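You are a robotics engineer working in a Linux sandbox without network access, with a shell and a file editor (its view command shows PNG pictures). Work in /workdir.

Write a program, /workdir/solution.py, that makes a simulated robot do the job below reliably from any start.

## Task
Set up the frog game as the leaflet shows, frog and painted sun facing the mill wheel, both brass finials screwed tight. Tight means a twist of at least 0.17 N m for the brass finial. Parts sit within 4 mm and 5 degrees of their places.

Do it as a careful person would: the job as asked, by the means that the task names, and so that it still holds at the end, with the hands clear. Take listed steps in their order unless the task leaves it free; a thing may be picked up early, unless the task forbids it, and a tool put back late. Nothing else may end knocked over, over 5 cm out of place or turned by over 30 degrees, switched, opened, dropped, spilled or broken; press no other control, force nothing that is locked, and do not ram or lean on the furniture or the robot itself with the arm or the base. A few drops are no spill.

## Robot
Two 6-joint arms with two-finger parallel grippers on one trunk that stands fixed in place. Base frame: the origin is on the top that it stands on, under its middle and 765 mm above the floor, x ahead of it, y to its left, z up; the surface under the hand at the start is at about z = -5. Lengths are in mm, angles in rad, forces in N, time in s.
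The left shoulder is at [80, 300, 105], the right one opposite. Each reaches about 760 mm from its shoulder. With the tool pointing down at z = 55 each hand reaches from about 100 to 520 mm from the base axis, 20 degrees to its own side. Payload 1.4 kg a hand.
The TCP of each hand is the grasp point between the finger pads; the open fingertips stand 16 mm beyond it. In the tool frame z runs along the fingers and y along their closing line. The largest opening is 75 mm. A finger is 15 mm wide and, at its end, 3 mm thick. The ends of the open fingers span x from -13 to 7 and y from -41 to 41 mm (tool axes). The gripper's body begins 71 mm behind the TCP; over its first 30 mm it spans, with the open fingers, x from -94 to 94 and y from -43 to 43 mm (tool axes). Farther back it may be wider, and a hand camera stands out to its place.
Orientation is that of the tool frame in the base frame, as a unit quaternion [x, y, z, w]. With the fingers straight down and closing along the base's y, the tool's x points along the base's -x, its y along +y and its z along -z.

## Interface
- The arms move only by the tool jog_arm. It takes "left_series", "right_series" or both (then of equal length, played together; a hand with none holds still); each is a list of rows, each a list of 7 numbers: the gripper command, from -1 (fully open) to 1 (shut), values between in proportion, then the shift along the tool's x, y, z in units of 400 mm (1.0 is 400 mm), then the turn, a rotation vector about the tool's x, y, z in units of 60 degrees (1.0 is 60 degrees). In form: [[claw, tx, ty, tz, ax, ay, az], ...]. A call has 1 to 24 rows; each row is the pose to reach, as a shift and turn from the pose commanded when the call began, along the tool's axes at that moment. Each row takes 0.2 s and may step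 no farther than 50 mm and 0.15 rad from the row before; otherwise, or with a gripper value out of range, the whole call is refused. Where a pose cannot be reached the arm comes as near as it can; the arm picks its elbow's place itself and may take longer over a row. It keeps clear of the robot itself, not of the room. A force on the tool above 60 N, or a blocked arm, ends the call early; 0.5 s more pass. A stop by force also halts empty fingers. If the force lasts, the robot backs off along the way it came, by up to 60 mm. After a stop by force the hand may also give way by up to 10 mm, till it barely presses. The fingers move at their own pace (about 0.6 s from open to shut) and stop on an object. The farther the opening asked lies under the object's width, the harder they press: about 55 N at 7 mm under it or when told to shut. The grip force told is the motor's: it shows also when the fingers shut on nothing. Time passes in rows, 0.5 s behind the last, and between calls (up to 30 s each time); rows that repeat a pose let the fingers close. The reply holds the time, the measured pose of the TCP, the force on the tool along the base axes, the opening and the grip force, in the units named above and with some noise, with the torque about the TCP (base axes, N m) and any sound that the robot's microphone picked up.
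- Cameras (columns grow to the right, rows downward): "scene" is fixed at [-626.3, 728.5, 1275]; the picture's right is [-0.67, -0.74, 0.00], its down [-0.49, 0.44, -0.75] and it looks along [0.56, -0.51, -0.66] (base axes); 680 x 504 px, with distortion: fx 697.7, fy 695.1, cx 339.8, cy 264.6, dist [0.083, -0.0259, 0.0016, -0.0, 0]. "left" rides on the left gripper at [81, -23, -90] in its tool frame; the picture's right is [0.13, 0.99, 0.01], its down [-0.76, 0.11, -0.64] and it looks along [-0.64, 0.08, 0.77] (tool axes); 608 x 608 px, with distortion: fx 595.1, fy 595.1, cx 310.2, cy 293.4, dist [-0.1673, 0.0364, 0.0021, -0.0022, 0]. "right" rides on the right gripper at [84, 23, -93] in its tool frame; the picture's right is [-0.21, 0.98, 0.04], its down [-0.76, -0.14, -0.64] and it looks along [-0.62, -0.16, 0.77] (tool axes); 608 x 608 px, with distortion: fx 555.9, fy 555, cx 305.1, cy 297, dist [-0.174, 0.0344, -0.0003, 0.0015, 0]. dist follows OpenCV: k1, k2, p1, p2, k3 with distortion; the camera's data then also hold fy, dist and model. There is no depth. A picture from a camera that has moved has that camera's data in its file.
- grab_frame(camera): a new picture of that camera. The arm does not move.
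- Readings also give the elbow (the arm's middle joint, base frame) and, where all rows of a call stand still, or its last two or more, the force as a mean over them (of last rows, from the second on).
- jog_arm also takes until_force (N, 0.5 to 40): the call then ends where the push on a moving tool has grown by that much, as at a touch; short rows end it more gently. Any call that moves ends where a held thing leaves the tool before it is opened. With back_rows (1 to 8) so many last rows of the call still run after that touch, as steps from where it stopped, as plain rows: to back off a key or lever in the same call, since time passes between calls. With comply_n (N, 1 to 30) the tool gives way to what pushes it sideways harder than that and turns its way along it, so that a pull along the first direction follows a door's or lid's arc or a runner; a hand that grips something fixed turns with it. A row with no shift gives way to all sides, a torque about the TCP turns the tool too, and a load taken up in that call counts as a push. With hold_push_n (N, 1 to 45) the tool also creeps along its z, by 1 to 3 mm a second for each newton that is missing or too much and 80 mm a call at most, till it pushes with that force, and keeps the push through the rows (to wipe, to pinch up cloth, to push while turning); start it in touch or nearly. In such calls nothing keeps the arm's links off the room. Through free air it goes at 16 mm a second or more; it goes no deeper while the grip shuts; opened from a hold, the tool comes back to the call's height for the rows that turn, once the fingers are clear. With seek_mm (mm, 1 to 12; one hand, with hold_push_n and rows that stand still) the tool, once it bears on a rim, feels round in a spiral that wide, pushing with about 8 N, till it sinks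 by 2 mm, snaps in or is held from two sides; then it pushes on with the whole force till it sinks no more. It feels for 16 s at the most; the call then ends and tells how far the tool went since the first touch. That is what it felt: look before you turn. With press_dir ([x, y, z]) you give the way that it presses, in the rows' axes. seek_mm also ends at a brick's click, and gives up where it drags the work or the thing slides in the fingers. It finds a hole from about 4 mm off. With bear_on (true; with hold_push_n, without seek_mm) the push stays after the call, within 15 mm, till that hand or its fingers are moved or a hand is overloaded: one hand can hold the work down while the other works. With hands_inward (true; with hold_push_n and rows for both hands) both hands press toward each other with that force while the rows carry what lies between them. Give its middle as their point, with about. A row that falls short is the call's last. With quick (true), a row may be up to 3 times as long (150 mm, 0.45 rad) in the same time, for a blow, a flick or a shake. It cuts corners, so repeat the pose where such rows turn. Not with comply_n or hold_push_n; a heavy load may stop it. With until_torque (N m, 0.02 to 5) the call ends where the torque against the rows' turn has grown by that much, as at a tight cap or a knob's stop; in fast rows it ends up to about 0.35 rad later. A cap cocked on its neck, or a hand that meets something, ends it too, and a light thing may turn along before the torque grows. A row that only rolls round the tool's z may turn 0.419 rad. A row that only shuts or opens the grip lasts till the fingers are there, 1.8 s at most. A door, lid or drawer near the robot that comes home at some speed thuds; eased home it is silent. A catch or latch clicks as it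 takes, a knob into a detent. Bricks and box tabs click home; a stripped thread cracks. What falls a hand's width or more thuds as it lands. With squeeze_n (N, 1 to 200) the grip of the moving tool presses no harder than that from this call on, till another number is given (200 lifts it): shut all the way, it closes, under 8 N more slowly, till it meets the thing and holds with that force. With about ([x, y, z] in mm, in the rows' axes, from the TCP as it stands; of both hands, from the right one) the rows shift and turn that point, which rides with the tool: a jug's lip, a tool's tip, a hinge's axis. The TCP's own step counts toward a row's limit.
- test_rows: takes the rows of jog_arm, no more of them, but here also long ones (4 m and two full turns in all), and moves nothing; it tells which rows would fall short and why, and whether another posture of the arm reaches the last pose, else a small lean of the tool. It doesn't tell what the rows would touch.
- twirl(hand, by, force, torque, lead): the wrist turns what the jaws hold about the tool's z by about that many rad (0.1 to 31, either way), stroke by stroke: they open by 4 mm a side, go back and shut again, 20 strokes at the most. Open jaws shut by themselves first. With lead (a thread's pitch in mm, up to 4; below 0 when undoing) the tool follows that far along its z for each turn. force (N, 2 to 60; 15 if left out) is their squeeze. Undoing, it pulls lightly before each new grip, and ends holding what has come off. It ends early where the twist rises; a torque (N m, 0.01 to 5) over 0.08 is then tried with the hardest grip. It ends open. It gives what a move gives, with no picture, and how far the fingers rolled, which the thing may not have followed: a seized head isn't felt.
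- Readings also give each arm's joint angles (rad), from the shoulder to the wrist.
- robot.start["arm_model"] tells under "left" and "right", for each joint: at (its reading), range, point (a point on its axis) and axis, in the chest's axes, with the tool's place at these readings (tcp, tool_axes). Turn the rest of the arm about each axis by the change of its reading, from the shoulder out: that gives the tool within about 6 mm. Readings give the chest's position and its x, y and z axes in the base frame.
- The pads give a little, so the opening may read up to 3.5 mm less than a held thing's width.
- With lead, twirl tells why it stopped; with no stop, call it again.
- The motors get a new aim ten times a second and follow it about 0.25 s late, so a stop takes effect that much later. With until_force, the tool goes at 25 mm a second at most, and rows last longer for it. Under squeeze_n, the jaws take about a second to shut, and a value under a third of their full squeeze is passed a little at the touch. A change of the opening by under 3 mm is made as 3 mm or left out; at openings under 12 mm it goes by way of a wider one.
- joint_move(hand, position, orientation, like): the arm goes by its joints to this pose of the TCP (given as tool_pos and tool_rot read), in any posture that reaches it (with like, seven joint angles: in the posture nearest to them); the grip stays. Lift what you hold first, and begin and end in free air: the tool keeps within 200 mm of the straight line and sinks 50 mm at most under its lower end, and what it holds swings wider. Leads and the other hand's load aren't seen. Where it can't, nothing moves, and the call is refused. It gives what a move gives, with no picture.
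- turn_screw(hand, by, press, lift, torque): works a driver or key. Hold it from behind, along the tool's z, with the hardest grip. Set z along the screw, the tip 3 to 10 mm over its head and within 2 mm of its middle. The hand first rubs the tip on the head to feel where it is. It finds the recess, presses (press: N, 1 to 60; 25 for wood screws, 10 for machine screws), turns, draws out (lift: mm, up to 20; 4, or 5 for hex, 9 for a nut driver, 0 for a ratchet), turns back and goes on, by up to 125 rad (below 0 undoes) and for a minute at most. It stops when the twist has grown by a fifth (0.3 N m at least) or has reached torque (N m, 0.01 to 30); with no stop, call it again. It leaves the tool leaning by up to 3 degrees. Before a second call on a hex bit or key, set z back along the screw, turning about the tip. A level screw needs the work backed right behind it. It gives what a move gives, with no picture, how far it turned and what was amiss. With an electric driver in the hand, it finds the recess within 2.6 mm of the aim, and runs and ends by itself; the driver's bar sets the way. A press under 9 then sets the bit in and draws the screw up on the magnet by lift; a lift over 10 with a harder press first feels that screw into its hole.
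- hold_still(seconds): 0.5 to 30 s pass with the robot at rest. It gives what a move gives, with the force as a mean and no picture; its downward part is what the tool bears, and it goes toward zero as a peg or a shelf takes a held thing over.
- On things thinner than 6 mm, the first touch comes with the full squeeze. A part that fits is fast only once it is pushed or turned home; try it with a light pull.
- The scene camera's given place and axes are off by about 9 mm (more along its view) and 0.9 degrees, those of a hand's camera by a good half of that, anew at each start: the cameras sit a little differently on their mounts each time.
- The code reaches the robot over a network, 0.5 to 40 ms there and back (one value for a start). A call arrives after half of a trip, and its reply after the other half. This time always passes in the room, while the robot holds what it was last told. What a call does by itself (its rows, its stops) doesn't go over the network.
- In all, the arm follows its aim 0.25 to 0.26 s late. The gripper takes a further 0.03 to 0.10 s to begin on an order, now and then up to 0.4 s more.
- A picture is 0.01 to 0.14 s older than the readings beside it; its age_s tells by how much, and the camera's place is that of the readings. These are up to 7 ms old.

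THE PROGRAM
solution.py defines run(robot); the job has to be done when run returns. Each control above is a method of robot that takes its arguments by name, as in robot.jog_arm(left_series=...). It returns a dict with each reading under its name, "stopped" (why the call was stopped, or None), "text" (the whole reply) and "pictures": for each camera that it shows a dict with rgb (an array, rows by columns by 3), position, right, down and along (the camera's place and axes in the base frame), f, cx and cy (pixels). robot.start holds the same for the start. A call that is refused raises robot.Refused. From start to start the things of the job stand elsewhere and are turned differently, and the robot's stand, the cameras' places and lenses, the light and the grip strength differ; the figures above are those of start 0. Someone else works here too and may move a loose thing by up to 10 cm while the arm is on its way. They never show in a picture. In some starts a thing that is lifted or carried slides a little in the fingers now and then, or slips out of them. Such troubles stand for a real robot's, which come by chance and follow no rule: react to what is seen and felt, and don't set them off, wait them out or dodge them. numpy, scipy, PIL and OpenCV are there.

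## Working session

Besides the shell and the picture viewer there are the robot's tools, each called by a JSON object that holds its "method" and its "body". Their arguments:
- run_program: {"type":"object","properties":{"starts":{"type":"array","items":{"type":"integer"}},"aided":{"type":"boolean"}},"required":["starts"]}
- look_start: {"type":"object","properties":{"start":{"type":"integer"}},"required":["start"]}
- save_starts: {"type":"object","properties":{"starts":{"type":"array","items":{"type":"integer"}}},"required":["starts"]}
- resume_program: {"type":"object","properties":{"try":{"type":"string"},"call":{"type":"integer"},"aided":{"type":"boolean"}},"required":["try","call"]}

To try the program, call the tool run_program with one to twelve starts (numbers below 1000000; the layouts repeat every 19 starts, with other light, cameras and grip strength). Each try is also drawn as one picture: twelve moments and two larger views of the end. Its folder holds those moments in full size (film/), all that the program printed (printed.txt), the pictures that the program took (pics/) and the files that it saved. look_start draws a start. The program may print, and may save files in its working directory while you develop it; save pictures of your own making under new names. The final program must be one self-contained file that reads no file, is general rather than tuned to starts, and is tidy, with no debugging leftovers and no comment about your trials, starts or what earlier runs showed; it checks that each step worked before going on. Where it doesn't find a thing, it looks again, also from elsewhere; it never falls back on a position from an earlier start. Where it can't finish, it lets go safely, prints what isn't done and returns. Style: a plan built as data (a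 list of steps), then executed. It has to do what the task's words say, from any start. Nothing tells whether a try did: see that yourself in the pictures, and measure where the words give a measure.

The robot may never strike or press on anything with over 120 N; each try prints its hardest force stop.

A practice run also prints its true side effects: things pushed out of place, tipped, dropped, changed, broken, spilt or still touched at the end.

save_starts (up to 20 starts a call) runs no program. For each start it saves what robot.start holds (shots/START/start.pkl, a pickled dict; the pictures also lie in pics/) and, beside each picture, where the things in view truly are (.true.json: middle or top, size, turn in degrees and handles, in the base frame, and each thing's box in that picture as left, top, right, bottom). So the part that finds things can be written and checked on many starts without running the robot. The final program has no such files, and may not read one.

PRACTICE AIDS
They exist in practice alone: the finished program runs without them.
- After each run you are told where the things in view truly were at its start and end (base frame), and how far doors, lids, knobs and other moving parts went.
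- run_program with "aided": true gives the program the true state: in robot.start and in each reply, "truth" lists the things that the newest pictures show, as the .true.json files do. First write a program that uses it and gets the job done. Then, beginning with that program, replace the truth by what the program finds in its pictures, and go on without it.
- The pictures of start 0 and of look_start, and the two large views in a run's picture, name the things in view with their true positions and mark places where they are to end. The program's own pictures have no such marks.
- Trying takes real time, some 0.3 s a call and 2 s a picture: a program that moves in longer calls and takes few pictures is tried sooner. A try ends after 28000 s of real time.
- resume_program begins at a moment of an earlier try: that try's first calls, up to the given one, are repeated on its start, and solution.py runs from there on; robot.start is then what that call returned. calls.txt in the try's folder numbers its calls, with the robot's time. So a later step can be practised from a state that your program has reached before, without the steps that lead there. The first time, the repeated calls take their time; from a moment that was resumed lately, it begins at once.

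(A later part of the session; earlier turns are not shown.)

```bash
cd /workdir && cat src/d_arm.py
```

```text
# ---------------------------------------------------------------- the arms

UPPER_ARM, FOREARM, WRIST_LINK = 264.06, np.array([-60.0, 0, 245.0]), 74.0
TCP_FROM_WRIST = np.array([44.0, 0, 166.25])
LINK_MASSES = (1.4, 1.0, 0.45, 1.1)
FRICTION_LAG = np.array([0.11, 0.17, 0.14, 0.10, 0.15, 0.19]) * DEG
BACKLASH = np.array([0.1, 0.02, 0.02, 0.01, 0.04, 0.02]) * DEG
PLAY_TORQUE = np.array([1, 0.5, 0.5, 0.1, 0.05, 0.03])
STIFFNESS = np.array([80, 80, 80, 10, 10, 10]) * 1000.0
WIGGLE = np.outer([1, -0.85, 0.7, -0.6, 0.5, -0.4, 0.3, -0.2, 0.1, 0], [0.45, 0.5, -0.5, -0.5, 0.5, 0.5]) * DEG


class Arm:
    """One arm: its kinematics, the errors of its readings, and its moves.

    Joints are counted alike for both arms: yaw, shoulder, elbow, wrist pitch, wrist yaw, roll.
    `motors` are joint angles as read; `joints` are the true ones.  `load` is the thing in the
    fingers, `held` its pose on the tool and `burden` its weight.
    """

    def __init__(self, robot, name):
        self.robot, self.name = robot, name
        start, used = robot.start, [0, 1, 3, 4, 5, 6]
        model = start["arm_model"][name]
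        self.side = 1 if name == "left" else -1
        self.signs = np.array([-self.side, 1, 1, 1, -self.side, -self.side])
        self.zero = np.array([0, 0, 0, 0, np.pi / 2, 0])
        self.range = np.sort((np.array(model["range"])[used] - self.zero[:, None]) * self.signs[:, None])
        self.base = np.array([*model["point"][0][:2], start["chest position"][2]])
        self.stand = shift(self.base)
        self.offset, self.sag, self.play = np.zeros(6), np.zeros(6), np.zeros(6)
        self.lash, self.droop = np.zeros(6), np.zeros(6)
        self.motors = None
        self.claw = -1.0
        self.load, self.held, self.burden = None, np.eye(4), 0.0
        self.note(start)
        self.commanded = self.read
        self.told_mount = inv(self.read) @ View(start["pictures"][name]).told
        self.mount = self.told_mount
        self.camera_solid = Solid([apply(self.mount, block((-14, 14), (-14, 14), (-26, 2))),
                                   np.vstack([apply(self.mount, block((-4, 4), (-8, 0), [-20])),
                                              block([-10], (-4, 4), (-150, -140))])], 10)

    def links(self, joints):
        """Poses of the shoulder, elbow, wrist pitch joint, wrist and tool."""
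        q = np.asarray(joints, float)
        shoulder = self.stand @ spins(2, q[..., 0]) @ shift(20, 0, 0) @ spins(1, q[..., 1])
        elbow = shoulder @ shift(0, 0, UPPER_ARM) @ spins(1, q[..., 2])
        pitch = elbow @ shift(FOREARM) @ spins(1, q[..., 3])
        wrist = pitch @ shift(0, 0, WRIST_LINK) @ spins(0, q[..., 4])
        return shoulder, elbow, pitch, wrist, wrist @ spins(2, q[..., 5]) @ shift(TCP_FROM_WRIST)

    def forward(self, joints):
        return self.links(joints)[-1]

    def solve(self, poses):
        """Joints for tool poses, and how far (rad) they stay within the limits; below 0 is out of reach."""
        poses = inv(self.stand) @ np.asarray(poses)
        wrist = poses[..., :3, 3] - poses[..., :3, :3] @ TCP_FROM_WRIST
        yaw, radius = np.arctan2(wrist[..., 1], wrist[..., 0]), np.hypot(wrist[..., 0], wrist[..., 1])
        rot = spins(2, -yaw) @ poses
        pitch = np.arctan2(rot[..., 0, 2], rot[..., 2, 2]) % (2 * np.pi)
        out = radius - 20 - WRIST_LINK * np.sin(pitch)
        up = wrist[..., 2] - WRIST_LINK * np.cos(pitch)
        fore = np.linalg.norm(FOREARM)
        cos = (out ** 2 + up ** 2 - UPPER_ARM ** 2 - fore ** 2) / (2 * UPPER_ARM * fore)
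        bend = np.arccos(np.clip(cos, -1, 1))
        shoulder = np.arctan2(out, up) - np.arctan2(fore * np.sin(bend), UPPER_ARM + fore * np.cos(bend))
        elbow = bend + np.arctan2(-FOREARM[0], FOREARM[2])
        joints = np.stack([yaw, shoulder, elbow, pitch - shoulder - elbow, -np.arcsin(np.clip(rot[..., 1, 2], -1, 1)),
                           np.arctan2(rot[..., 1, 0], rot[..., 1, 1])], -1)
        motors = joints - self.offset
        room = np.minimum(motors - self.range[:, 0], self.range[:, 1] - motors).min(-1)
        return joints, np.min([room, np.where(cos < 1, bend - 0.2, 0.8 - cos), (radius - 60) / 300], 0)

    def least_turn(self, tool, point, axis):
        """The least angle by which a tool pose must be turned about an axis through a point to come within reach."""
        angles = np.arange(56) * DEG
        return angles[self.solve([about(point, turn(axis, a)) @ tool for a in angles])[1].clip(None, 0.05).argmax()]

    def motors_at(self, reading):
        return self.solve(self.stand @ shift(-self.base) @ reading)[0]

    def reading_at(self, motors):
        return shift(self.base) @ inv(self.stand) @ self.forward(motors)

    def loads(self, joints):
        """The torque that gravity puts on each joint, in N m."""
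        shoulder, elbow, pitch, wrist, tool = self.links(joints)
        p = [f[..., :3, 3] for f in (shoulder, elbow, pitch, wrist, tool)]
        middles = [(p[0] + p[1]) / 2, (p[1] + p[2]) / 2, 0.3 * p[2] + 0.7 * p[3], 0.8 * p[3] + 0.2 * p[4]]
        axes = [shoulder[..., :3, 1]] * 3 + [wrist[..., :3, 0], tool[..., :3, 2]]
        torques = [np.zeros(p[0].shape[:-1])]
        for axis, k in zip(axes, (0, 1, 2, 3, 3)):
            lever = sum(m * (c - p[k]) for m, c in zip(LINK_MASSES[k:], middles[k:]))
            torques.append((np.cross(lever, -9.81e-3 * Z) * axis).sum(-1))
        return np.stack(torques, -1)

    def errors(self, joints, lash):
        loads = self.loads(joints)
        return self.offset + self.sag * loads + self.play * np.tanh(loads / PLAY_TORQUE) - BACKLASH * lash

    def true_joints(self, motors, lash):
        return motors + self.errors(motors + self.offset, lash)

    def motor_joints(self, joints, lash):
        return joints - self.errors(joints, lash)

    @property
    def joints(self):
        return self.true_joints(self.motors, self.lash)

    @property
    def tool(self):
        return self.forward(self.joints)

    def note(self, reply):
        """Takes in the readings of a reply."""
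        self.read = frame(Rotation.from_quat(reply[self.name + "_tool_rot"]).as_matrix(),
                          reply[self.name + "_tool_pos"])
        self.width = reply[self.name + "_width"]
        self.force = np.array(reply[self.name + "_wrist_force"])
        self.torque = np.array(reply[self.name + "_ft_torque"])
        self.moved_to(self.motors_at(self.read))
        if self.load:
            self.load.pose = self.tool @ self.held

    def moved_to(self, motors):
        if self.motors is not None:
            self.lash = np.clip(self.lash + (motors - self.motors) / (0.12 * DEG), -1, 1)
        self.motors = motors

    def picture(self):
        view = View(self.robot.grab_frame(camera=self.name)["pictures"][self.name], self)
        self.moved_to(self.motors_at(view.told @ inv(self.told_mount)))
        view.joints, view.lash, view.width = self.motors, self.lash, self.width
        view.pose = self.tool @ self.mount
        view.screens = [(gripper_solid(round(self.width)), self.tool, 1.0)]
        return view

    def yielding(self, joints, force):
        """How far the joints' commands must lead for the middle of the load to be pushed with a force."""
        shoulder, elbow, pitch, wrist, tool = self.links(joints)
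        point = tool @ self.held @ [*(self.load.kind.solid.middle if self.load else (0, 0, 0)), 1]
        hinges = [(self.stand, 2), (shoulder, 1), (elbow, 1), (pitch, 1), (wrist, 0), (wrist, 2)]
        return np.stack([np.cross(f[..., :3, k], (point - f[..., 3])[..., :3]) @ force for f, k in hinges], -1) / STIFFNESS

    def commands(self, joints, lash, lead, push):
        """The poses to command for true joints, so that the load is borne and pushed with a force."""
        motors = self.motor_joints(joints, lash) + self.yielding(joints, self.burden * Z + push) + self.droop + lead
        return self.reading_at(np.clip(motors, self.range[:, 0] + 0.004, self.range[:, 1] - 0.004))

    def send(self, poses, **options):
        """Sends commanded poses as rows."""
        poses = in_steps([self.commanded, *poses], 48, 0.145)
        while True:
            rows, origin = [], inv(self.commanded)
            for pose in poses[:20]:
                step = origin @ pose
                if rows and np.linalg.norm(rotvec(step)) > 2.4:
                    break
                rows.append([float(v) for v in (self.claw, *step[:3, 3] / 400, *rotvec(step) / (60 * DEG))])
            reply = self.robot.jog_arm(**{self.name + "_series": rows}, **options)
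            self.note(reply)
            self.cut_short = bool(reply["stopped"]) or "out of reach" in reply["text"]
            self.commanded = self.read if self.cut_short else poses[len(rows) - 1]
            poses = poses[len(rows):]
            if self.load and self.claw == 1 and (self.width < 2 or "left the tool" in str(reply["stopped"])):
                raise Lost(self.load, "has slipped out of the fingers")
            if self.cut_short or not poses:
                return

    def follow(self, path, pace=40.0, rest=0, push=0.0):
        """Moves through true joint angles, at most `pace` mm a row, and stands still for `rest` rows."""
        path = np.vstack([self.joints, path])
        dense = np.vstack([np.linspace(a, b, int(np.abs(b - a).max() / (pace / 4000)) + 2)[1:]
                           for a, b in zip(path, path[1:])])
        way = np.clip((dense - np.vstack([np.tile(path[0], (4, 1)), dense])[:len(dense)]) / (0.1 * DEG), -1, 1)
        aims, poses = self.commands(dense, way, FRICTION_LAG * way, push), [self.commanded]
        for aim, following in zip(aims, aims[1:]):
            far, angle = gap(poses[-1], following)
            if far > pace or angle > pace / 300:
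                poses.append(aim)
        self.send(poses[1:] + [aims[-1]] * (1 + rest))

    def glide(self, tools, pace=12.0, rest=0, push=0.0):
        """Moves the tool in straight lines through poses."""
        joints, room = self.solve(in_steps([self.tool, *tools], 6, 0.04))
        if room.min() < -0.1:
            raise Trouble(f"a place is out of the {self.name} arm's reach")
        self.follow(joints, pace, rest, push)

    def shake(self, goal, size=1.0, push=0.0):
        """Goes to a pose close by with a fading wiggle, which works the joints through their friction."""
        self.send(self.commands(self.solve(goal)[0], 0, size * WIGGLE, push))

    def weigh(self):
        """Learns the load's weight from how far it draws the joints from their commands."""
        self.shake(self.tool)
        per_newton = self.yielding(self.joints, Z)
        self.burden = max(0, (self.motors_at(self.commanded) - self.motors) @ per_newton / (per_newton @ per_newton))

    def trim(self, goal, point, gains):
        """Shifts later commands by shares of what a point on the tool misses at `goal`.  Gives the miss."""
        miss, askew = apply(goal, point) - apply(self.tool, point), rotvec(goal @ inv(self.tool))
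        askew *= max(0, 1 - 0.3 * DEG / (np.linalg.norm(askew) + 1e-9)) * gains[0]
        better = shift(miss * gains) @ about(apply(goal, point), turn(askew)) @ goal
        self.droop = np.clip(self.droop + self.solve(better)[0] - self.solve(goal)[0], -0.1, 0.1)
        return miss

    def settle(self, goal, point=(0, 0, 0), within=0.5, tries=4):
        """Brings a point on the tool to rest where `goal` puts it."""
        for _ in range(tries):
            self.shake(goal)
            miss = self.trim(goal, point, np.full(3, 0.7))
            if np.linalg.norm(miss * [1, 1, 0.4]) < within:
                break

    def relax(self):
        """Takes the command back to where the tool is, so that it pushes on nothing."""
        self.droop, self.burden = np.zeros(6), 0.0
        self.send([self.read])

    def set_width(self, width):
        self.claw = float(np.clip(1 - 2 * width / OPEN_WIDTH, -1, 1))

    def grip(self, width, **options):
        self.set_width(width)
        self.send([self.commanded], **options)


def sight_fingers(arm, views):
    """Finds where the camera sits against the fingers, which stay sharp in a mean of pictures."""
    mean = copy.copy(views[0])
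    mean.rgb, mean.screens = np.mean([v.rgb for v in views], 0, np.float32), []
    vars(mean).pop("grain", None)
    mean.pose = mount = arm.told_mount
    rot, spread = mount[:3, :3], np.diag([7, 7, 7, 0.4 * DEG, 0.4 * DEG, 0.4 * DEG])
    doubt = np.block([[rot, np.cross(mount[:3, 3], rot.T).T], [np.zeros((3, 3)), rot]]) @ spread
    fit = max((fit_solid([mean], gripper_solid(round(mean.width)), np.eye(4), doubt, (), (30, 20, 12, 8, 5, 3, 2, 2),
                         0.01, shift(rot @ off)) for off in block(range(-18, 19, 6), range(-18, 19, 6), (-11, 0, 11))),
              key=lambda f: f.score)
    trace('fingers', arm.name, fit.score, fit.pose[:3, 3], rotvec(fit.pose) / DEG)
    arm.finger_mount, arm.mount_doubt = mount, spread
    if fit.score > 0.35:
        arm.finger_mount = inv(fit.pose) @ mount
        arm.mount_doubt = spread @ np.linalg.cholesky(4 * np.linalg.inv(fit.info) + np.diag([0.003] * 3 + [0.1] * 3))
    arm.mount = arm.finger_mount


def calibrate(arms, views, cabinet):
    """Fits the arms' errors and the cabinet's pose to the views that show it.  Gives how far each misses it."""
    usual = np.array([np.zeros(6), [0, 0.03, 0.06, 0.2, 0.5, 0.1], [0, 0.25, 0.1, 0.11, 0.11, 0.04]]) * DEG
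    doubt = np.array([[0.7, 0.5, 0.5, 4, 4, 4], [0, 0.015, 0.06, 0.12, 0.3, 0.3], [0, 0.07, 0, 0.07, 0.04, 0.03]]) * DEG
    chest, showing = np.mean([arm.base for arm in arms], 0), [view for view in views if view.on_cabinet is not None]

    def adopt(v):
        for arm, w in zip(arms, v[6:].reshape(len(arms), 27)):
            arm.offset, arm.sag, arm.play = usual + doubt * w[:18].reshape(3, 6)
            arm.stand = about(chest, turn([0.2 * v[4], 1.5 * v[5], 0], DEG)) @ shift(arm.base + w[18:21])
            arm.mount = arm.finger_mount @ twist(arm.mount_doubt @ w[21:])
        return shift(cabinet.pose[:3, 3] + 100 * v[:3]) @ turn(Z, heading(cabinet.pose) + v[3])

    def misses(v):
        placed, out = adopt(v), [v]
        for arm in arms:
            own = [(view.joints, view.lash, inv(view.on_cabinet)) for view in showing if view.arm is arm]
            if own:
                motors, lash, seen = (np.array(column) for column in zip(*own))
                miss = inv(placed) @ arm.forward(arm.true_joints(motors, lash)) @ arm.mount @ seen
                miss = np.c_[miss[:, :3, 3] / 0.5, rotvec(miss) / (0.1 * DEG)]
                out.append((miss / (1 + (miss ** 2).mean(1, keepdims=True) / 4) ** 0.4).ravel())
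        return np.concatenate(out)

    cabinet.pose = adopt(least_squares(misses, np.zeros(6 + 27 * len(arms)), max_nfev=60).x)
    for view in views:
        tool = view.arm.forward(view.arm.true_joints(view.joints, view.lash))
        view.pose, view.screens[0] = tool @ view.arm.mount, (view.screens[0][0], tool, 1.0)
    return np.array([gap(view.pose @ inv(view.on_cabinet), cabinet.pose)[0] for view in showing])
```

```bash
cd /workdir && cat src/e_room.py
```

```text
# ---------------------------------------------------------------- keeping clear

OFF_LIMITS = [[(-60, -55, -20), (55, 55, 900)], [(475, 175, -20), (900, 900, 230)], [(560, 90, -20), (900, 900, 230)],
              [(300, 345, -20), (900, 900, 600)], [(370, 290, -20), (900, 900, 600)], [(30, -410, -20), (130, -190, 8)]]
UNSEEN_TABLE = [[(-100, -900, -20), (900, -400, 90)], [(200, -400, -20), (900, 230, 90)],
                [(170, -200, -20), (900, 220, 155)], [(510, -900, -20), (900, 900, 290)]]
UNSEEN_ROUND_CABINET = [[(-600, -650, -60), (400, 650, 23)], [(-280, 110, -60), (120, 430, 98)],
                        [(130, -480, -60), (400, 60, 233)]]
BEHIND_CABINET = [[(150, 150, -60), (400, 450, 15)]]
APPROACH, TILE = 36.0, 40.0
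DIRECT_LIMIT, STOP_COST = 3.0, 1.5
FOLDED = np.array([-0.65, 1.8, 1.4])
LOOKING = np.array([tool_rot(*angles) for angles in itertools.product(
    np.arange(-180, 180, 15) * DEG, np.arange(0, 71, 14) * DEG, np.arange(-110, 111, 22) * DEG)])


@dataclass(eq=False)
class Thing:
    kind: Kind
    pose: np.ndarray
    seat: np.ndarray = None

    @property
    def middle(self):
        return apply(self.pose, self.kind.solid.middle)


@dataclass
class Pick:
    """A way to take a grip: the fingers come askew, so that the thing turns as they shut, and with room to spare."""
    skew: np.ndarray
    spare: int
    cost: float


@dataclass
class Move:
    """A grip on a thing, and the pose to bring it to: the goal of this number, or a stop if there is none."""
    grip: np.ndarray
    width: int
    pick: Pick
    pose: np.ndarray
    goal: int
    cost: float


PICKS = [Pick(np.eye(4), 12, 0), Pick(np.eye(4), 7, 0.5)] + sorted(
    (Pick(about(PAD * Z, turn([x, 0, z], 10 * DEG)), 14 + 3 * (abs(x) + abs(z)), 1.2 * (x * x + z * z) ** 0.6)
     for x in range(-2, 3) for z in range(-2, 3) if 0 < abs(x) + abs(z) < 4), key=lambda pick: pick.cost)


def box_distance(points, bounds):
    out = np.maximum(bounds[0] - points, points - bounds[1])
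    return np.linalg.norm(out.clip(0), axis=-1) + out.max(-1).clip(None, 0)


def arm_balls(arm, joints, width, laden):
    """Centres and radii of balls that fill the hand with its load, and then the arm's links."""
    shoulder, elbow, pitch, wrist, tool = arm.links(joints)
    camera = arm.mount[:3, 3]
    balls = [gripper_balls(width), [(*camera, 21)], [(*(u * camera + (1 - u) * np.array([-10, 0, -110])), 16)
                                                   for u in (0.3, 0.65)]]
    if laden and arm.load:
        balls.append(np.c_[apply(arm.held, arm.load.kind.balls[:, :3]), arm.load.kind.balls[:, 3]])
    chain = [(tool, np.vstack(balls)), (pitch, [(0, 0, 0, 42), (0, 0, 40, 40)]),
             (elbow, [(-60, 0, z, 40) for z in range(0, 241, 48)]),
             (shoulder, [(0, 0, z, 48) for z in range(104, 265, 53)])]
    centres = [np.asarray(b)[:, :3] @ np.swapaxes(f[..., :3, :3], -1, -2) + f[..., None, :3, 3] for f, b in chain]
    return np.concatenate(centres, -2).astype(np.float32), np.concatenate([np.asarray(b)[:, 3] for _, b in chain])


class Room:
    """What is known to stand on the table."""

    FAR = 40.0

    def __init__(self, arms):
        self.arms = arms
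        self.things = []
        self.keep_out(np.eye(4), UNSEEN_TABLE)
        self.table = 0.0
        self.random = np.random.default_rng(0)

    def keep_out(self, pose, boxes):
        """Sets the zones that the arms stay out of, beside those that are always off limits."""
        self.zones = [(np.eye(4), np.array(b)) for b in OFF_LIMITS] + [(pose, np.array(b)) for b in boxes]

    def of(self, name):
        return [t for t in self.things if t.kind.name == name]

    def screens(self, point, skip=()):
        """The things that may hide something at a point."""
        return [(t.kind.solid, t.pose, 0.7) for t in self.things
                if t not in skip and np.linalg.norm(t.middle - point) < 60 + 2.5 * t.kind.solid.radius]

    def level(self, points):
        """The height of whatever bears a thing that lies at each of the points."""
        points = np.asarray(points)
        height = np.full(points.shape[:-1], self.table)
        for thing in self.things:
            if thing.kind.name in BEARERS:
                over = (np.abs(apply(inv(thing.pose), points)[..., :2]) < thing.kind.bounds[0, 1, :2]).all(-1)
                height = np.where(over, np.maximum(height, thing.pose[2, 3]), height)
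        return height

    def bare(self, eye, points):
        """Whether the points show from an eye past the big things."""
        return ~np.any([t.kind.solid.hides(apply(inv(t.pose), points), apply(inv(t.pose), eye))
                        for t in self.things if np.ptp(t.kind.solid.corners[:, 2]) > 60 < t.kind.solid.radius], 0)

    def spots(self, centre=(0, 0), radius=np.inf, step=TILE):
        """A grid of places on the table, within the right arm's reach, where a part could lie."""
        cabinet = self.of("cabinet")[0].pose
        grid = block(np.arange(-420, 200, step), np.arange(-540, 500, step), [0])
        spots = apply(cabinet, grid[box_distance(grid, np.array(BEHIND_CABINET[0])) > 20])
        far = np.linalg.norm(spots[:, :2] - self.arms[0].base[:2], axis=1)
        spots = spots[(far > 110) & (far < 660) & (spots[:, 0] > -60) & (np.hypot(*(spots[:, :2] - centre[:2]).T) < radius)]
        return np.c_[spots[:, :2], self.level(spots)]

    def boxes(self, skip=()):
        held = [arm.load for arm in self.arms]
        return [(t.pose, b) for t in self.things if t not in skip and t not in held for b in t.kind.bounds]

    def distance(self, points, radii, boxes):
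        """How far balls stay from the boxes, up to FAR."""
        flat, reach = points.reshape(-1, 3), np.broadcast_to(radii, points.shape[:-1]).ravel()
        apart = np.full(len(flat), self.FAR, np.float32)
        low, high = flat.T - (reach + self.FAR), flat.T + (reach + self.FAR)
        least, most = low.min(1), high.max(1)
        for pose, bounds in boxes:
            corners = apply(pose, block(*bounds.T))
            a, b = corners.min(0), corners.max(0)
            if (a < most).all() and (b > least).all():
                near = np.flatnonzero(low[2] < b[2])
                for k in (0, 1):
                    near = near[(low[k, near] < b[k]) & (high[k, near] > a[k])]
                apart[near] = np.minimum(apart[near], box_distance(apply(inv(pose), flat[near]), bounds) - reach[near])
        return apart.reshape(points.shape[:-1])

    def clearance(self, arm, joints, width=None, skip=()):
        """The least distance of the arm from everything else, for each row of joints.

        With a width, it is that of the empty hand opened so far, with the other arm out of the way.
        """
        joints = np.reshape(joints, (-1, 6))
        if not 0 < len(joints) <= 1000:
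            return np.concatenate([[]] + [self.clearance(arm, joints[k:k + 1000], width, skip) for k in range(0, len(joints), 1000)])
        points, radii = arm_balls(arm, joints, round(width or arm.width), width is None)
        bulk = radii > 15
        apart = np.minimum(self.distance(points, radii, self.boxes(skip)), points[..., 2] - radii - self.table)
        apart[:, radii > 0] = apart[:, radii > 0].clip(None, self.distance(points[:, radii > 0], radii[radii > 0], self.zones))
        apart -= 4 * bulk
        hand = slice(0, len(radii) - 12)
        column = np.hypot(*(points[:, hand, :2] - arm.base[:2]).T).T - 62
        apart[:, hand] = np.minimum(apart[:, hand], np.maximum(column, points[:, hand, 2] - 160) - radii[hand])
        least = apart.min(1)
        front = np.flatnonzero(bulk[hand])[-3:]
        own = np.linalg.norm(points[:, front, None] - points[:, None, -8:], axis=-1) - radii[front, None] - radii[-8:]
        least = np.minimum(least, own.min((1, 2)) + 10)
        for other in self.arms:
            if other is not arm and width is None:
                centres, sizes = arm_balls(other, other.joints, round(other.width), True)
                centres, sizes = np.vstack([centres, other.base]), np.r_[sizes, 70]
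                near = (np.linalg.norm(centres[:, None] - points[:, 0], axis=-1) < 420).any(0)
                between_arms = cdist(points[near].reshape(-1, 3), centres) - sizes
                least[near] = np.minimum(least[near], (between_arms.min(1).reshape(-1, len(radii)) - radii).min(1) - 45)
        return least

    def route(self, arm, goal, margin, dead_ends):
        """Rows of joints from the present one to `goal`, with room to spare and round the dead ends, or None."""
        start = arm.joints
        ends = self.clearance(arm, [start, goal])
        end_points = arm.forward(np.array([start, goal]))[:, :3, 3]

        def free(a, b):
            way = np.linspace(a, b, int(effort(a, b) / 0.035) + 2)
            from_ends = np.linalg.norm(arm.forward(way)[:, None, :3, 3] - end_points, axis=-1)
            needed = np.minimum(margin, (np.minimum(ends, margin) - 1.5 + 0.15 * from_ends).min(1))
            return all(effort(way, end).min() > 0.25 for end in dead_ends) and (self.clearance(arm, way) >= needed).all()

        def raised(joints):
            lifts = [arm.solve(shift(0, 0, up) @ arm.forward(joints)) for up in (40, 90)]
            fold = FOLDED - joints[1:4]
            bends = [(-0.15, 0, 0), (-0.35, 0, 0), (-0.3, -0.2, 0), (-0.6, 0, 0), (-0.4, 0.3, -0.3), fold / 2, fold]
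            return [q for q, room in lifts if room > 0.02] + [
                np.clip(joints + [0, *bend, 0, 0], *(arm.range.T + arm.offset + [[0.03], [-0.03]])) for bend in bends]

        if free(start, goal):
            return [start, goal]
        around = (start + goal) / 2 + self.random.normal(size=(150, 6)) * [0.4, 0.35, 0.35, 0.4, 0.3, 0.5] - [0, 0.3, 0, 0, 0, 0]
        around = around[arm.solve(arm.forward(around))[1] > 0.05]
        nodes = np.vstack([raised(start), raised(goal), around])
        nodes = np.vstack([start, nodes[self.clearance(arm, nodes) > margin][:60], goal])
        lengths, checked = effort(nodes[:, None], nodes) + 0.15, {}
        lengths[0, -1] = np.inf
        for _ in range(500):
            total, before = dijkstra(lengths, indices=0, return_predecessors=True)
            if not np.isfinite(total[-1]):
                break
            path = [len(nodes) - 1]
            while path[0]:
                path.insert(0, before[path[0]])
            for leg in zip(path, path[1:]):
                if leg not in checked:
                    checked[leg] = free(*nodes[list(leg)])
                if not checked[leg]:
                    lengths[leg] = np.inf
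                    break
            else:
                return list(nodes[path])
        return None

    def in_sight(self, arm, eyes, point, skip=()):
        """For each eye, how much of what lies at a point is left in view by things and the other arm."""
        other, = (a for a in self.arms if a is not arm)
        spots = point + 8 * np.vstack([np.eye(3), -np.eye(3)[:2]])
        if other.load:
            outline = apply(other.load.pose, other.load.kind.balls[:, :3])
            far = np.linalg.norm((outline - point) * [1, 1, 2], axis=1)
            spots = self.random.permutation(outline[far < far.min() + 35])[:16]
        lines = spots[:, None] + np.linspace(0.25, 1, 18)[:, None, None, None] ** 2 * (eyes - spots[:, None])
        centres, sizes = arm_balls(other, other.joints, round(other.width), False)
        apart = (cdist(lines.reshape(-1, 3), centres) - sizes).min(1).reshape(lines.shape[:-1])
        return (np.minimum(apart, self.distance(lines, 0.0, self.boxes(skip))).min(0) > 1).mean(0)

    def vantages(self, arm, point, distance, skip=(), steep=0.5):
        """Joints from which the hand's camera sees `point` just beyond the fingertips, the sides
        from which it then looks, and the share that is hidden."""
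        rots = LOOKING.copy()
        sight = arm.mount[:3, 3] + distance * unit(np.array([0, 0, 50]) - arm.mount[:3, 3])
        rots[:, :3, 3] = point - rots[:, :3, :3] @ sight
        joints, room = arm.solve(rots)
        eyes = (rots @ arm.mount)[:, :3, 3]
        good = np.flatnonzero((room > 0.08) & (joints[:, 1] > -0.5) & (unit(eyes - point)[:, 2] > steep))
        good = good[::len(good) // 150 + 1]
        good = good[self.clearance(arm, joints[good]) > 22]
        hidden = 1 - self.in_sight(arm, eyes[good], point, skip) if len(good) else np.zeros(0)
        return joints[good], unit(eyes[good] - point), hidden

    # ------------------------------------------------------------ grips

    def hand_costs(self, arm, thing, tools, opening, wanted):
        """The cost of bringing the hand through several poses (the first axis); infinite where it can't be done."""
        costs, opening = np.full(wanted.shape, np.inf), np.broadcast_to(opening, wanted.shape)[wanted]
        joints, room = arm.solve(np.array(tools)[:, wanted])
        room = room.min(0)
        own = np.where(room > 0.04, 0.06 / room.clip(0.02), np.inf)
        for width, stage in itertools.product(np.unique(opening), joints):
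            left = np.isfinite(own) & (opening == width)
            clear = self.clearance(arm, stage[left], min(width, OPEN_WIDTH), [thing])
            own[left] += np.where(clear > -2, 0.7 / (1 + clear.clip(0)) ** 1.3 - 1.5 * clear.clip(None, 0), np.inf)
        costs[wanted] = own
        return costs

    def grip_costs(self, arm, thing, poses, above, wanted=True, pick=PICKS[0]):
        """The cost of each grip on a thing at each of some poses.

        The hand must be able to come and go along its fingers, and to hold the thing at the poses `above` that one.
        """
        kind, poses = thing.kind, np.reshape(poses, (-1, 1, 4, 4))
        tools = poses @ kind.grips @ pick.skew
        stages = [tools @ shift(0, 0, -back) for back in (0, APPROACH / 2, APPROACH)]
        stages += [shift(0, 0, a) @ tools if np.isscalar(a) else poses @ a @ kind.grips for a in above]
        return self.hand_costs(arm, thing, stages, kind.widths + pick.spare, wanted & (tools[..., 2, 2] < -0.1))

    def pick_costs(self, arm, thing, shunned):
        """The cost of each grip on a thing where it lies, and the best way to take that grip."""
        kind, costs = thing.kind, []
        for pick in PICKS:
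            wanted = np.min(costs, 0) > pick.cost + 0.3 if costs else True
            costs.append(self.grip_costs(arm, thing, thing.pose, [kind.rise], wanted, pick)[0] + pick.cost)
            for k in np.flatnonzero(np.isfinite(costs[-1])):
                if not kind.admits(kind.grips[k] @ pick.skew, min(kind.widths[k] + pick.spare, OPEN_WIDTH) - 3):
                    costs[-1][k] = np.inf
        unlucky = sum(2 * np.exp(-(np.linalg.norm(rotvec(inv(tool) @ thing.pose @ kind.grips), axis=1) / 0.3) ** 2)
                      for tool in shunned)
        return np.min(costs, 0) + kind.costs + unlucky, np.argmin(costs, 0)

    def free_spots(self, arm, thing):
        """A few places in easy reach where a thing can be set down for a new grip."""
        cabinet, radius = self.of("cabinet")[0].pose, thing.kind.solid.radius
        spots = self.spots(step=20.0)
        spots = spots[(np.abs(apply(inv(cabinet), spots)[:, 1]) < 400) & (spots[:, 2] < self.table + 30)]
        flat = np.ptp(self.level(spots[:, None] + lathe((radius, 0), sides=12)), axis=1) < 1
        upright = [(pose, b) for pose, b in self.boxes([thing]) if apply(pose, block(*b.T))[:, 2].max() > self.table + 12]
        clear = self.distance(spots + 10 * Z, radius, self.zones + upright)
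        costs = np.abs(np.linalg.norm(spots[:, :2] - arm.base[:2], axis=1) - 290) / 5 - clear.clip(None, 30)
        chosen = []
        for k in np.argsort(costs):
            if clear[k] > 3 and flat[k] and all(np.linalg.norm(spots[k] - s) > 90 for s in chosen):
                chosen.append(spots[k])
        return chosen

    def next_move(self, arm, thing, goals, above, shunned=()):
        """The grip to take now, and the pose to bring the thing to: a goal, or a stop for a new grip."""
        kind = thing.kind
        now, picks = self.pick_costs(arm, thing, shunned)
        if not np.isfinite(now).any():
            raise Trouble(f"the {kind.name} can't be gripped where it is")
        last = self.grip_costs(arm, thing, goals, above) + 4 * np.abs(goals[:, 2, 1:2])
        poses, total = goals, now + last
        rests = [max((rest @ twin for twin in kind.twins), key=lambda r: r[2, :3] @ thing.pose[2, :3])
                 for rest in kind.rests[:kind.stable]]
        same = np.argmax([rest[2, :3] @ thing.pose[2, :3] for rest in rests])
        for limit, count, choice in ((DIRECT_LIMIT, 4, {0, same}), (4 * DIRECT_LIMIT, 2, range(len(rests)))):
            if total.min() > limit and kind.solid.radius < 80:
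                stops = np.reshape([shift(spot) @ turn(Z, yaw * DEG) @ rests[k] for spot in self.free_spots(arm, thing)[:count]
                                    for yaw in range(0, 360, 20) for k in choice], (-1, 4, 4))
                costs = self.grip_costs(arm, thing, stops, [20])
                onward = STOP_COST + (costs + last.min(0) + kind.costs).min(1)
                further = STOP_COST + (costs + (costs + onward[:, None]).min(0, initial=np.inf) + kind.costs).min(1)
                poses = np.concatenate([poses, stops])
                total = np.vstack([total, now + costs + np.minimum(onward, further)[:, None]])
        if not np.isfinite(total.min()):
            raise Trouble(f"no grip brings the {kind.name} to its place")
        pose, grip = np.unravel_index(total.argmin(), total.shape)
        return Move(kind.grips[grip], kind.widths[grip], PICKS[picks[grip]], poses[pose],
                    pose if pose < len(goals) else None, total.min())


def effort(a, b):
    return np.linalg.norm((a - b) * [1, 1, 0.8, 0.6, 0.5, 0.4], axis=-1)
```

```bash
cd /workdir && cat src/g_scout.py
```

```text
# ---------------------------------------------------------------- moving and looking

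STAND_BY = {"left": shift(150, 470, 260) @ tool_rot(1.1, 0.7), "right": shift(200, -290, 260) @ tool_rot(0.1, 0.7)}


class Scout:
    """Moves the arms about the room, and finds out with their cameras where things are."""

    def __init__(self, robot):
        self.robot = robot
        self.right, self.left = self.arms = Arm(robot, "right"), Arm(robot, "left")
        self.room = Room(self.arms)
        self.cabinet = None

    # ------------------------------------------------------------ moving

    def travel(self, arm, joints):
        """Takes an arm to a row of joints.  Where it is stopped, it goes back and tries another way."""
        arm.droop, dead_ends = np.zeros(6), []
        for margin in (18.0, 7.0, 12.0, 5.0):
            path = self.room.route(arm, joints, margin, dead_ends)
            if path is not None:
                arm.follow(path, 30.0 if arm.load else 45.0, 3)
                if not arm.cut_short:
                    return
                dead_ends.append(arm.joints)
                way = np.vstack([np.linspace(a, b, 30) for a, b in zip(path, path[1:])])
                way = way[effort(way, arm.joints).argmin()::-1]
                trace('DEAD END', arm.name, arm.joints, joints)
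                arm.follow(way[np.maximum.accumulate(effort(way, way[0])) < 0.5], 30.0)
        raise Trouble(f"the {arm.name} arm finds no way")

    def travel_to(self, arm, tool):
        joints, room = arm.solve(tool)
        if room < -0.01:
            raise Trouble(f"a place is out of the {arm.name} arm's reach")
        self.travel(arm, joints)

    def visit(self, arm, options, costs):
        """Goes to the cheapest of several rows of joints that the arm finds a way to."""
        for k in np.argsort(costs)[:6]:
            try:
                self.travel(arm, options[k])
                return k
            except Trouble:
                continue
        raise Trouble(f"the {arm.name} arm finds no place to look from")

    def stand_by(self, arm):
        if gap(arm.tool, STAND_BY[arm.name])[0] > 20:
            self.travel_to(arm, STAND_BY[arm.name])

    def draw_in(self, arm):
        """Brings the hand in toward its own shoulder, level, since something may hang over it; then raises it."""
        out = (arm.tool[:3, 3] - arm.base) * [1, 1, 0]
        arm.glide([shift(190 * unit(out) - out + 8 * Z) @ arm.tool], 25.0)
        self.stand_by(arm)

    # ------------------------------------------------------------ pictures

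    def picture(self, arm):
        view = arm.picture()
        view.screens += [(solid, other.tool, 3.0) for other in self.arms if other is not arm
                         for solid in (gripper_solid(round(other.width)), other.camera_solid)]
        keep_view(view)
        return view

    def look(self, arm, point, distance, before=(), skip=(), steep=0.5):
        """Takes a picture of a point, from a side unlike those of the views `before`."""
        options, costs = [], []
        for farther in (1, 1.35, 1.8):
            joints, sides, hidden = self.room.vantages(arm, point, distance * farther, skip, steep)
            cost = 0.3 * effort(joints, arm.joints) + 5 * hidden + 1.2 * farther
            for view in before:
                cost += 3 * np.exp(-(np.linalg.norm(sides - unit(view.pose[:3, 3] - point), axis=1) / 0.7) ** 2)
            options.append(joints)
            costs.append(cost)
        self.visit(arm, np.vstack(options), np.concatenate(costs))
        return self.picture(arm)

    def survey(self, spots, distance, times=3.0):
        """Takes pictures till each of the spots has shown from several sides."""
        arm, room = self.right, self.room
        spots = room.random.permutation(spots) + 15 * Z
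        arm.grip(OPEN_WIDTH)
        options = np.vstack([room.vantages(arm, spot, distance, steep=0.6)[0][::3] for spot in spots[:45]])
        eyes, lens = arm.forward(options) @ arm.mount, self.picture(arm)
        sides = eyes[:, None, :3, 3] - spots
        uv = lens.pixels(-sides @ eyes[:, :3, :3])
        shown = lens.inside(uv, 40) & (sample(lens.open_map(), uv) > 0.95)
        shown &= (np.linalg.norm(sides, axis=2) < 1.4 * distance) & (unit(sides)[..., 2] > 0.5)
        sides, fresh, wanted, views = unit(sides), np.ones(shown.shape), np.full(len(spots), times), []
        while len(views) < 20:
            gains = (shown * fresh) @ wanted.clip(0) ** 1.5
            if gains.max() < min(8, len(spots) / 40):
                break
            k = self.visit(arm, options, 0.12 * effort(options, arm.joints) - np.log(gains + 1e-3))
            views.append(self.picture(arm))
            wanted -= shown[k] * fresh[k]
            fresh = np.where(shown[k], np.minimum(fresh, np.linalg.norm(sides - sides[k], axis=2) / 0.5), fresh)
        trace('survey', len(views), len(options), np.histogram(wanted, [-99, 0.5, 1.5, 2.5, 4])[0])
        return views

    # ------------------------------------------------------------ the cabinet

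    def register(self, view, rough=False):
        """Finds the cabinet in a view.  Gives whether it was found."""
        cabinet, eye = self.cabinet.pose, view.pose[:3, 3]
        seen = inv(view.pose) @ cabinet

        def bare(placed):
            points, shown = apply(placed, CABINET_EDGES[0]), np.ones(len(CABINET_EDGES[0]), bool)
            things = [(t.kind.solid, t.pose if t.seat is None else placed @ t.seat, 0) for t in self.room.things[1:]]
            for solid, pose, _ in view.screens + things:
                shown[shown] = ~solid.hides(apply(inv(pose), points[shown]), apply(inv(pose), eye), 1.5)
            return shown

        if rough:
            fits = [fit_cabinet(view, s, (10, 6, 4, 3, 2, 2), (30.0, 0.1), bare(view.pose @ s))
                    for s in guess_cabinet(view, seen) + [seen]]
        else:
            fits = [fit_cabinet(view, seen, reaches, (2.5, 0.5 * DEG), bare(cabinet))
                    for reaches in ((14, 9, 5, 3, 2, 2), (5, 3, 2))]
        seen, agree, shown = max(fits, key=lambda f: f[1])
        trace('    register', view.arm.name, rough, int(agree), shown, (inv(cabinet) @ view.pose @ seen)[:3, 3])
        if agree > (120 if rough else 50) and agree > (0.35 if rough else 0.5) * shown:
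            view.on_cabinet = inv(seen)
        return view.on_cabinet is not None

    def find_cabinet(self):
        """Looks over the table, first where the scene camera shows green, till the cabinet's top shows."""
        arm, level = self.right, CABINET_HEIGHT - 5
        hint = green_patch(View(self.robot.start["pictures"]["scene"]), level)
        ahead = [np.array([arm.base[0] + 360, arm.base[1] + aside, level]) for aside in (0, 150, -150, 300)]
        views = []
        for point in ahead if hint is None else [hint, hint] + ahead:
            views.append(self.look(arm, point, min(380, np.linalg.norm((point - arm.base)[:2])), views[-1:]))
            middle = green_patch(views[-1], level)
            self.cabinet = Thing(KINDS["cabinet"], shift(point if middle is None else middle))
            if self.register(views[-1], rough=True):
                seen = views[-1].pose @ inv(views[-1].on_cabinet)
                self.cabinet.pose = shift(*seen[:2, 3], level) @ turn(Z, heading(seen))
                self.room.things = [self.cabinet]
                return views[-1]
        raise Trouble("the cabinet is not to be seen")

    def views_of_cabinet(self, arm, count):
        """Pictures of the cabinet from postures as unlike each other as can be."""
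        middle, views = self.cabinet.pose[:3, 3], []
        options = np.vstack([self.room.vantages(arm, middle + [dx, dy, 0], far, [self.cabinet], 0.42)[0]
                             for dx, dy, far in ((0, 0, 230), (-30, 0, 330), (0, 40 * arm.side, 420))])
        for _ in range(count):
            apart = cdist(options, [v.joints for v in views]).min(1) if views else 0
            self.visit(arm, options, 0.35 * effort(options, arm.joints) - apart)
            views.append(self.picture(arm))
            self.register(views[-1], rough=True)
        sight_fingers(arm, views)
        self.stand_by(arm)
        return views

    def calibrate(self):
        """Finds the cabinet, and learns the arms' errors from many views of it."""
        room = self.room
        for arm in self.arms:
            self.draw_in(arm)
        for _ in range(3):
            room.keep_out(np.eye(4), UNSEEN_TABLE)
            views = [self.find_cabinet()]
            room.keep_out(shift(self.cabinet.pose[:3, 3]), UNSEEN_ROUND_CABINET)
            views += self.views_of_cabinet(self.left, 9) + self.views_of_cabinet(self.right, 14)
            calibrate(self.arms, views, self.cabinet)
            views = [view for view in views if self.register(view, rough=True)]
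            misses = calibrate(self.arms, views, self.cabinet)
            room.table = self.cabinet.pose[2, 3] - CABINET_HEIGHT
            trace('calibrated', len(views), np.median(misses), misses.max())
            if max(misses[0], misses[-1], 2 * np.median(misses)) < 3 and len(views) > 14:
                return
        raise Trouble("the views of the cabinet don't agree")

    def watch(self, arm, point, distance, before=(), steep=0.3):
        """Sets a hand to look at a point in the cabinet's frame, such that the cabinet is found in its view."""
        tried = list(before)
        for farther in (1, 1, 1.3, 1.5):
            view = self.look(arm, apply(self.cabinet.pose, point), distance * farther, tried, [self.cabinet], steep)
            if self.register(view) or self.register(view, rough=True):
                return view
            tried.append(view)
            point = 0.6 * point
        raise Trouble("the cabinet is not to be seen")

    def follow_cabinet(self):
        """Looks where the cabinet stands now, with all that is fitted to it."""
        self.stand_by(self.left)
        view = self.watch(self.right, -30 * X, 330, steep=0.7)
        seen = view.pose @ inv(view.on_cabinet)
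        trace('CABINET', gap(seen, self.cabinet.pose))
        if np.greater(gap(seen, self.cabinet.pose), (2, 0.6 * DEG)).any():
            self.cabinet.pose = shift(*seen[:2, 3], self.cabinet.pose[2, 3]) @ turn(Z, heading(seen))
            for thing in self.room.things:
                if thing.seat is not None:
                    thing.pose = self.cabinet.pose @ thing.seat

    def anchor(self, view, mark=None):
        """Places a view's camera by the cabinet, or else by a thing on it.  Gives whether either showed."""
        if view.on_cabinet is not None or self.register(view):
            moved = self.cabinet.pose @ view.on_cabinet @ inv(view.pose)
        elif mark:
            fit = fit_solid([view], mark.kind.solid, mark.pose, lying_doubt(mark.kind, mark.pose, 2.5, 0.2),
                            self.room.screens(mark.middle, [mark]), (16, 11, 7, 4, 3, 2, 2), 0.05)
            trace('    mark', view.arm.name, fit.score, fit.shown, fit.pose[:3, 3] - mark.pose[:3, 3])
            if fit.weight < 0.45:
                return False
            moved = mark.pose @ inv(fit.pose)
        else:
            return False
        view.pose = moved @ view.pose
        view.screens[0] = (view.screens[0][0], moved @ view.screens[0][1], 1.0)
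        return True

    # ------------------------------------------------------------ the parts

    def take_stock(self):
        """Finds the things on the table, looking again if one is missing."""
        room, views = self.room, []
        for distance in (380, 330):
            views += self.survey(room.spots(), distance, 2.0)
            if Finder(room, views).find_fixtures():
                break
        unseen = [box for box, name in zip(UNSEEN_ROUND_CABINET[1:], ("rack", "leaflet")) if not room.of(name)]
        room.keep_out(self.cabinet.pose, UNSEEN_ROUND_CABINET[:1] + unseen)
        spots = room.spots(*[arg for board in room.of("board") for arg in (board.middle, 310)])
        for distance, least in ((310, 0.56), (260, 0.5)):
            views += self.survey(spots, distance)
            if Finder(room, views).find_parts(spots, least):
                break
        room.keep_out(self.cabinet.pose, BEHIND_CABINET + unseen)

    def seek(self, name, near):
        """Looks for a part in ever wider circles round a point."""
        self.stand_by(self.left)
        views = []
        for radius, distance, least in ((150, 280, 0.55), (330, 320, 0.52), (np.inf, 300, 0.46)):
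            spots = self.room.spots(near, radius)
            if len(spots):
                views += self.survey(spots, distance)
                thing = Finder(self.room, views).find_part(name, spots, least)
                if thing:
                    return thing
        raise Trouble(f"a {name} is not to be found")

    def examine(self, thing):
        """Finds a part's exact pose in close views from several sides."""
        kind, views, on_cabinet = thing.kind, [], self.room.level(thing.middle) > self.room.table + 30
        self.stand_by(self.left)
        if on_cabinet:
            place = inv(self.cabinet.pose) @ thing.pose
            self.follow_cabinet()
            thing.pose = self.cabinet.pose @ place
        for _ in range(3):
            views.append(self.look(self.right, thing.middle, 150 + 1.2 * kind.solid.radius, views, [thing]))
            self.right.set_width(OPEN_WIDTH)
        wobbles = [0.2 if on_cabinet and self.anchor(view) else 0.7 for view in views]
        screens, doubt = self.room.screens(thing.middle, [thing]), lying_doubt(kind, thing.pose, 3, 4)
        poses = [about(thing.middle, turn(Z, k * 4 / kind.solid.radius)) @ thing.pose for k in range(-2, 3)]
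        fits = [find_solid(views, kind.solid, poses, 8, doubt, screens, wobbles),
                fit_solid(views, kind.solid, thing.pose, doubt, screens, (12, 8, 5, 3, 2, 2), wobbles)]
        fit = judged(max(fits, key=lambda f: f.weight), kind, views, screens)
        trace(' examine', kind.name, fit.weight, fit.shown, gap(fit.pose, thing.pose), np.abs(fit.slips).max())
        keep_fit(views, kind.name, fit)
        if fit.weight < 0.4 + kind.solid.radius / 900:
            raise Lost(thing, "is not where it was")
        thing.pose = fit.pose
```

```bash
cd /workdir && cat t44.py t45.py mv.py lib.py && cat lg.sh bad.sh
```

```text
from mv import *
t=sys.argv[1]; s=int(t.split('start')[1]); a,b=int(sys.argv[2]),int(sys.argv[3])
w=Worker(Fake(s)); V=views_of(t,a,b)
for v in V: v.arm=getattr(w,v.hand)
T=[x for r in records(t) if r[0]=='truth' for x in r[2] if 'cabinet' in x['name']][0]
w.cabinet=Thing(KINDS['cabinet'],shift(*T['centre'][:2],57)@turn(Z,(T['yaw']+90)*DEG)); w.room.things=[w.cabinet]
LOG=open('/dev/null','w')
import lib,mfit,mv
lib.LOG=LOG
for v in V: w.register(v,True)
lib.LOG=sys.stdout
for arm in w.arms: sight_fingers(arm,[v for v in V[1:] if v.arm is arm])
for k in range(2):
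    m=calibrate(w.arms,V,w.cabinet); print(m)
    for arm in w.arms: print(arm.name,arm.offset/DEG,arm.sag/DEG,arm.play/DEG,(inv(arm.finger_mount)@arm.mount)[:3,3],rotvec(inv(arm.finger_mount)@arm.mount)/DEG)
    lib.LOG=LOG; V=[v for v in V if w.register(v,True)]
cv2.imwrite('v/a.png',np.hstack([np.mean([v.rgb for v in V[1:] if v.arm is arm],0) for arm in w.arms])[...,::-1])
from mv import *
import re
for t in sys.argv[1:]:
    D={r[1]:r[2] for r in records(t) if r[0]=='view'}
    n0=sorted(int(f.split('/s')[-1][:-4]) for f in glob.glob(f'runs/{t}/s*.pkl'))
    w=state_of(t,n0[-1]); R=w.right
    import lib; lib.LOG=open('/dev/null','w'); rows=[]
    for n,d in D.items():
        if d['hand']!='right' or n<0: continue
        v=view_of(t,d); v.arm=R; q=R.true_joints(v.joints,v.lash); v.pose=R.forward(q)@R.mount; v.on_cabinet=None
        uv=v.project(apply(w.cabinet.pose,CABINET_EDGES[0]))
        if v.inside(uv).mean()<0.35: continue
        seen,agree,shown=max((fit_cabinet(v,inv(v.pose)@w.cabinet.pose,r,(10,2*DEG),np.ones(len(uv),bool)) for r in ((20,14,9,5,3,2,2),)),key=lambda f:f[1])
        if agree<150: continue
        tool=w.cabinet.pose@inv(seen)@inv(R.mount); dq=(R.solve(tool)[0]-q)/DEG
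        rows.append((gap(v.pose@seen,w.cabinet.pose)[0],n,v.joints,dq,R.loads(q)))
    print(t,len(rows),np.percentile([r[0] for r in rows],[50,75,90]))
    for r in sorted(rows,key=lambda r:-r[0])[:8]: print('%.1f'%r[0],*r[1:])
    print('high pitch'); 
    for r in sorted(rows,key=lambda r:-r[2][3])[:8]: print('%.1f'%r[0],*r[1:4])
from mfit import *
@functools.cache
def files(t):
    F=sorted(glob.glob(f'/workdir/runs/{t}/pics/*.png'),key=lambda f:int(f.split('/')[-1].split('_')[0])); F=[f for f in F if '/000_' not in f]
    return dict(zip([r[1] for r in records(t) if r[0]=='view'][::-1],F[::-1]))
@functools.cache
def records(t):
    f=open(f'/workdir/runs/{t}/meta.pkl','rb'); out=[]
    while True:
        try: out.append(pickle.load(f))
        except Exception: return out
w0=Worker(Fake(0)); CAMS=dict(left=w0.right.camera_solid,right=w0.left.camera_solid)
def view_of(t,d):
    v=View.__new__(View); v.__dict__.update(d); v.cache={}; v.arm=type('A',(),dict(name=d['hand']))
    v.rgb=cv2.imread(files(t)[d['n']])[...,::-1].copy()
    v.screens=[([gripper_solid(round(d['width'])),gripper_solid(round((d.get('widths') or [30])[0])),CAMS[d['hand']]][k],T,1.0+2*(k>0)) for k,T in enumerate(d['tools'])]; return v
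def views_of(t,a,b): return [view_of(t,r[2]) for r in records(t) if r[0]=='view' and a<=r[1]<=b]
def state_of(t,n):
    w=Worker(Fake(0)); load_state(w,f'/workdir/runs/{t}/s{n}.pkl')
    for a in w.arms: a.motors=a.motor_joints(a.solve(STAND_BY[a.name])[0],0)
    return w
if __name__=='__main__':
    t=sys.argv[1]; size=int(sys.argv[2]); ims=[]; RR=records(t)
    for n in sys.argv[3:]:
        if n[0]=='v': ims+=[upright(v,size) for v in views_of(t,*[int(x) for x in (n[1:].split('-')*2)[:2]])]; continue
        _,_,D,name,pose,slips,score,things=[r for r in RR if r[0]=='fit' and r[1]==int(n)][-1]; S=KINDS[name].solid
        ims+=[draw(view_of(t,d),S,pose,S.radius*1.3+8,size,sl) for d,sl in zip(D,slips)]
    sheet(ims,min(len(ims),1500//size))
import glob
exec(''.join(open(f).read() for f in sorted(glob.glob('/workdir/src/[a-x]_*.py')))+open('/workdir/dev.py').read())
class Fake:
    def __init__(s,n): s.start=pickle.load(open(f'/workdir/shots/{n}/start.pkl','rb'))
def survey_of(s):
    w=Worker(Fake(s)); load_state(w,f'/workdir/sv/n{s}.pkl'); V,_=undump(f'/workdir/sv/{s}.pkl'); R=w.right
    for v in V: v.arm=R; v.pose=R.forward(R.true_joints(v.joints,v.lash))@R.mount; v.screens=[(gripper_solid(round(v.width)),v.pose@inv(R.mount),1.0)]
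    T={}
    for n,L in pickle.load(open(f'/workdir/sv/t{s}.pkl','rb')):
        for t in L:
            k='rack' if t['name']=='fence board' else t['name'].split()[-1]
            if all(np.linalg.norm(np.subtract(x['centre'],t['centre']))>6 for x in T.setdefault(k,[])): T[k].append(t)
    c=T['cabinet'][0]; W=w.cabinet.pose@inv(shift(*c['centre'][:2],c['foot_top_z'][1])@turn(Z,(c['yaw']+90)*DEG))
    return w,V,T,W
def upright(v,size):
    up=(inv(v.pose)[:3,:3]@Z)[:2]; k=int(round(np.arctan2(up[0],-up[1])/(np.pi/2)))%4
    return cv2.resize(np.rot90(v.rgb[...,::-1],k).copy(),(size,size),interpolation=cv2.INTER_AREA)
def room_of(s):
    w=Worker(Fake(s)); load_state(w,f'/workdir/sv/d{s}.pkl'); w.room.keep_out(w.cabinet.pose,BEHIND_CABINET)
    for a in w.arms: a.motors=a.motor_joints(a.solve(STAND_BY[a.name])[0],0)
    return w
grep -v "register\| found \|^ \|^$\|^During\|^Trace" runs/$1/log.txt | awk -v a=${2:-0} -v b=${3:-99999} '$1>=a && $1<=b' | cut -c1-${4:-130}
for t in "$@"; do echo "== $t"; grep "TROUBLE\|LOST\|FAILED\|DEAD\| ! \|Error" runs/$t/log.txt | cut -c1-${W:-170} | head -${N:-14}; done
```

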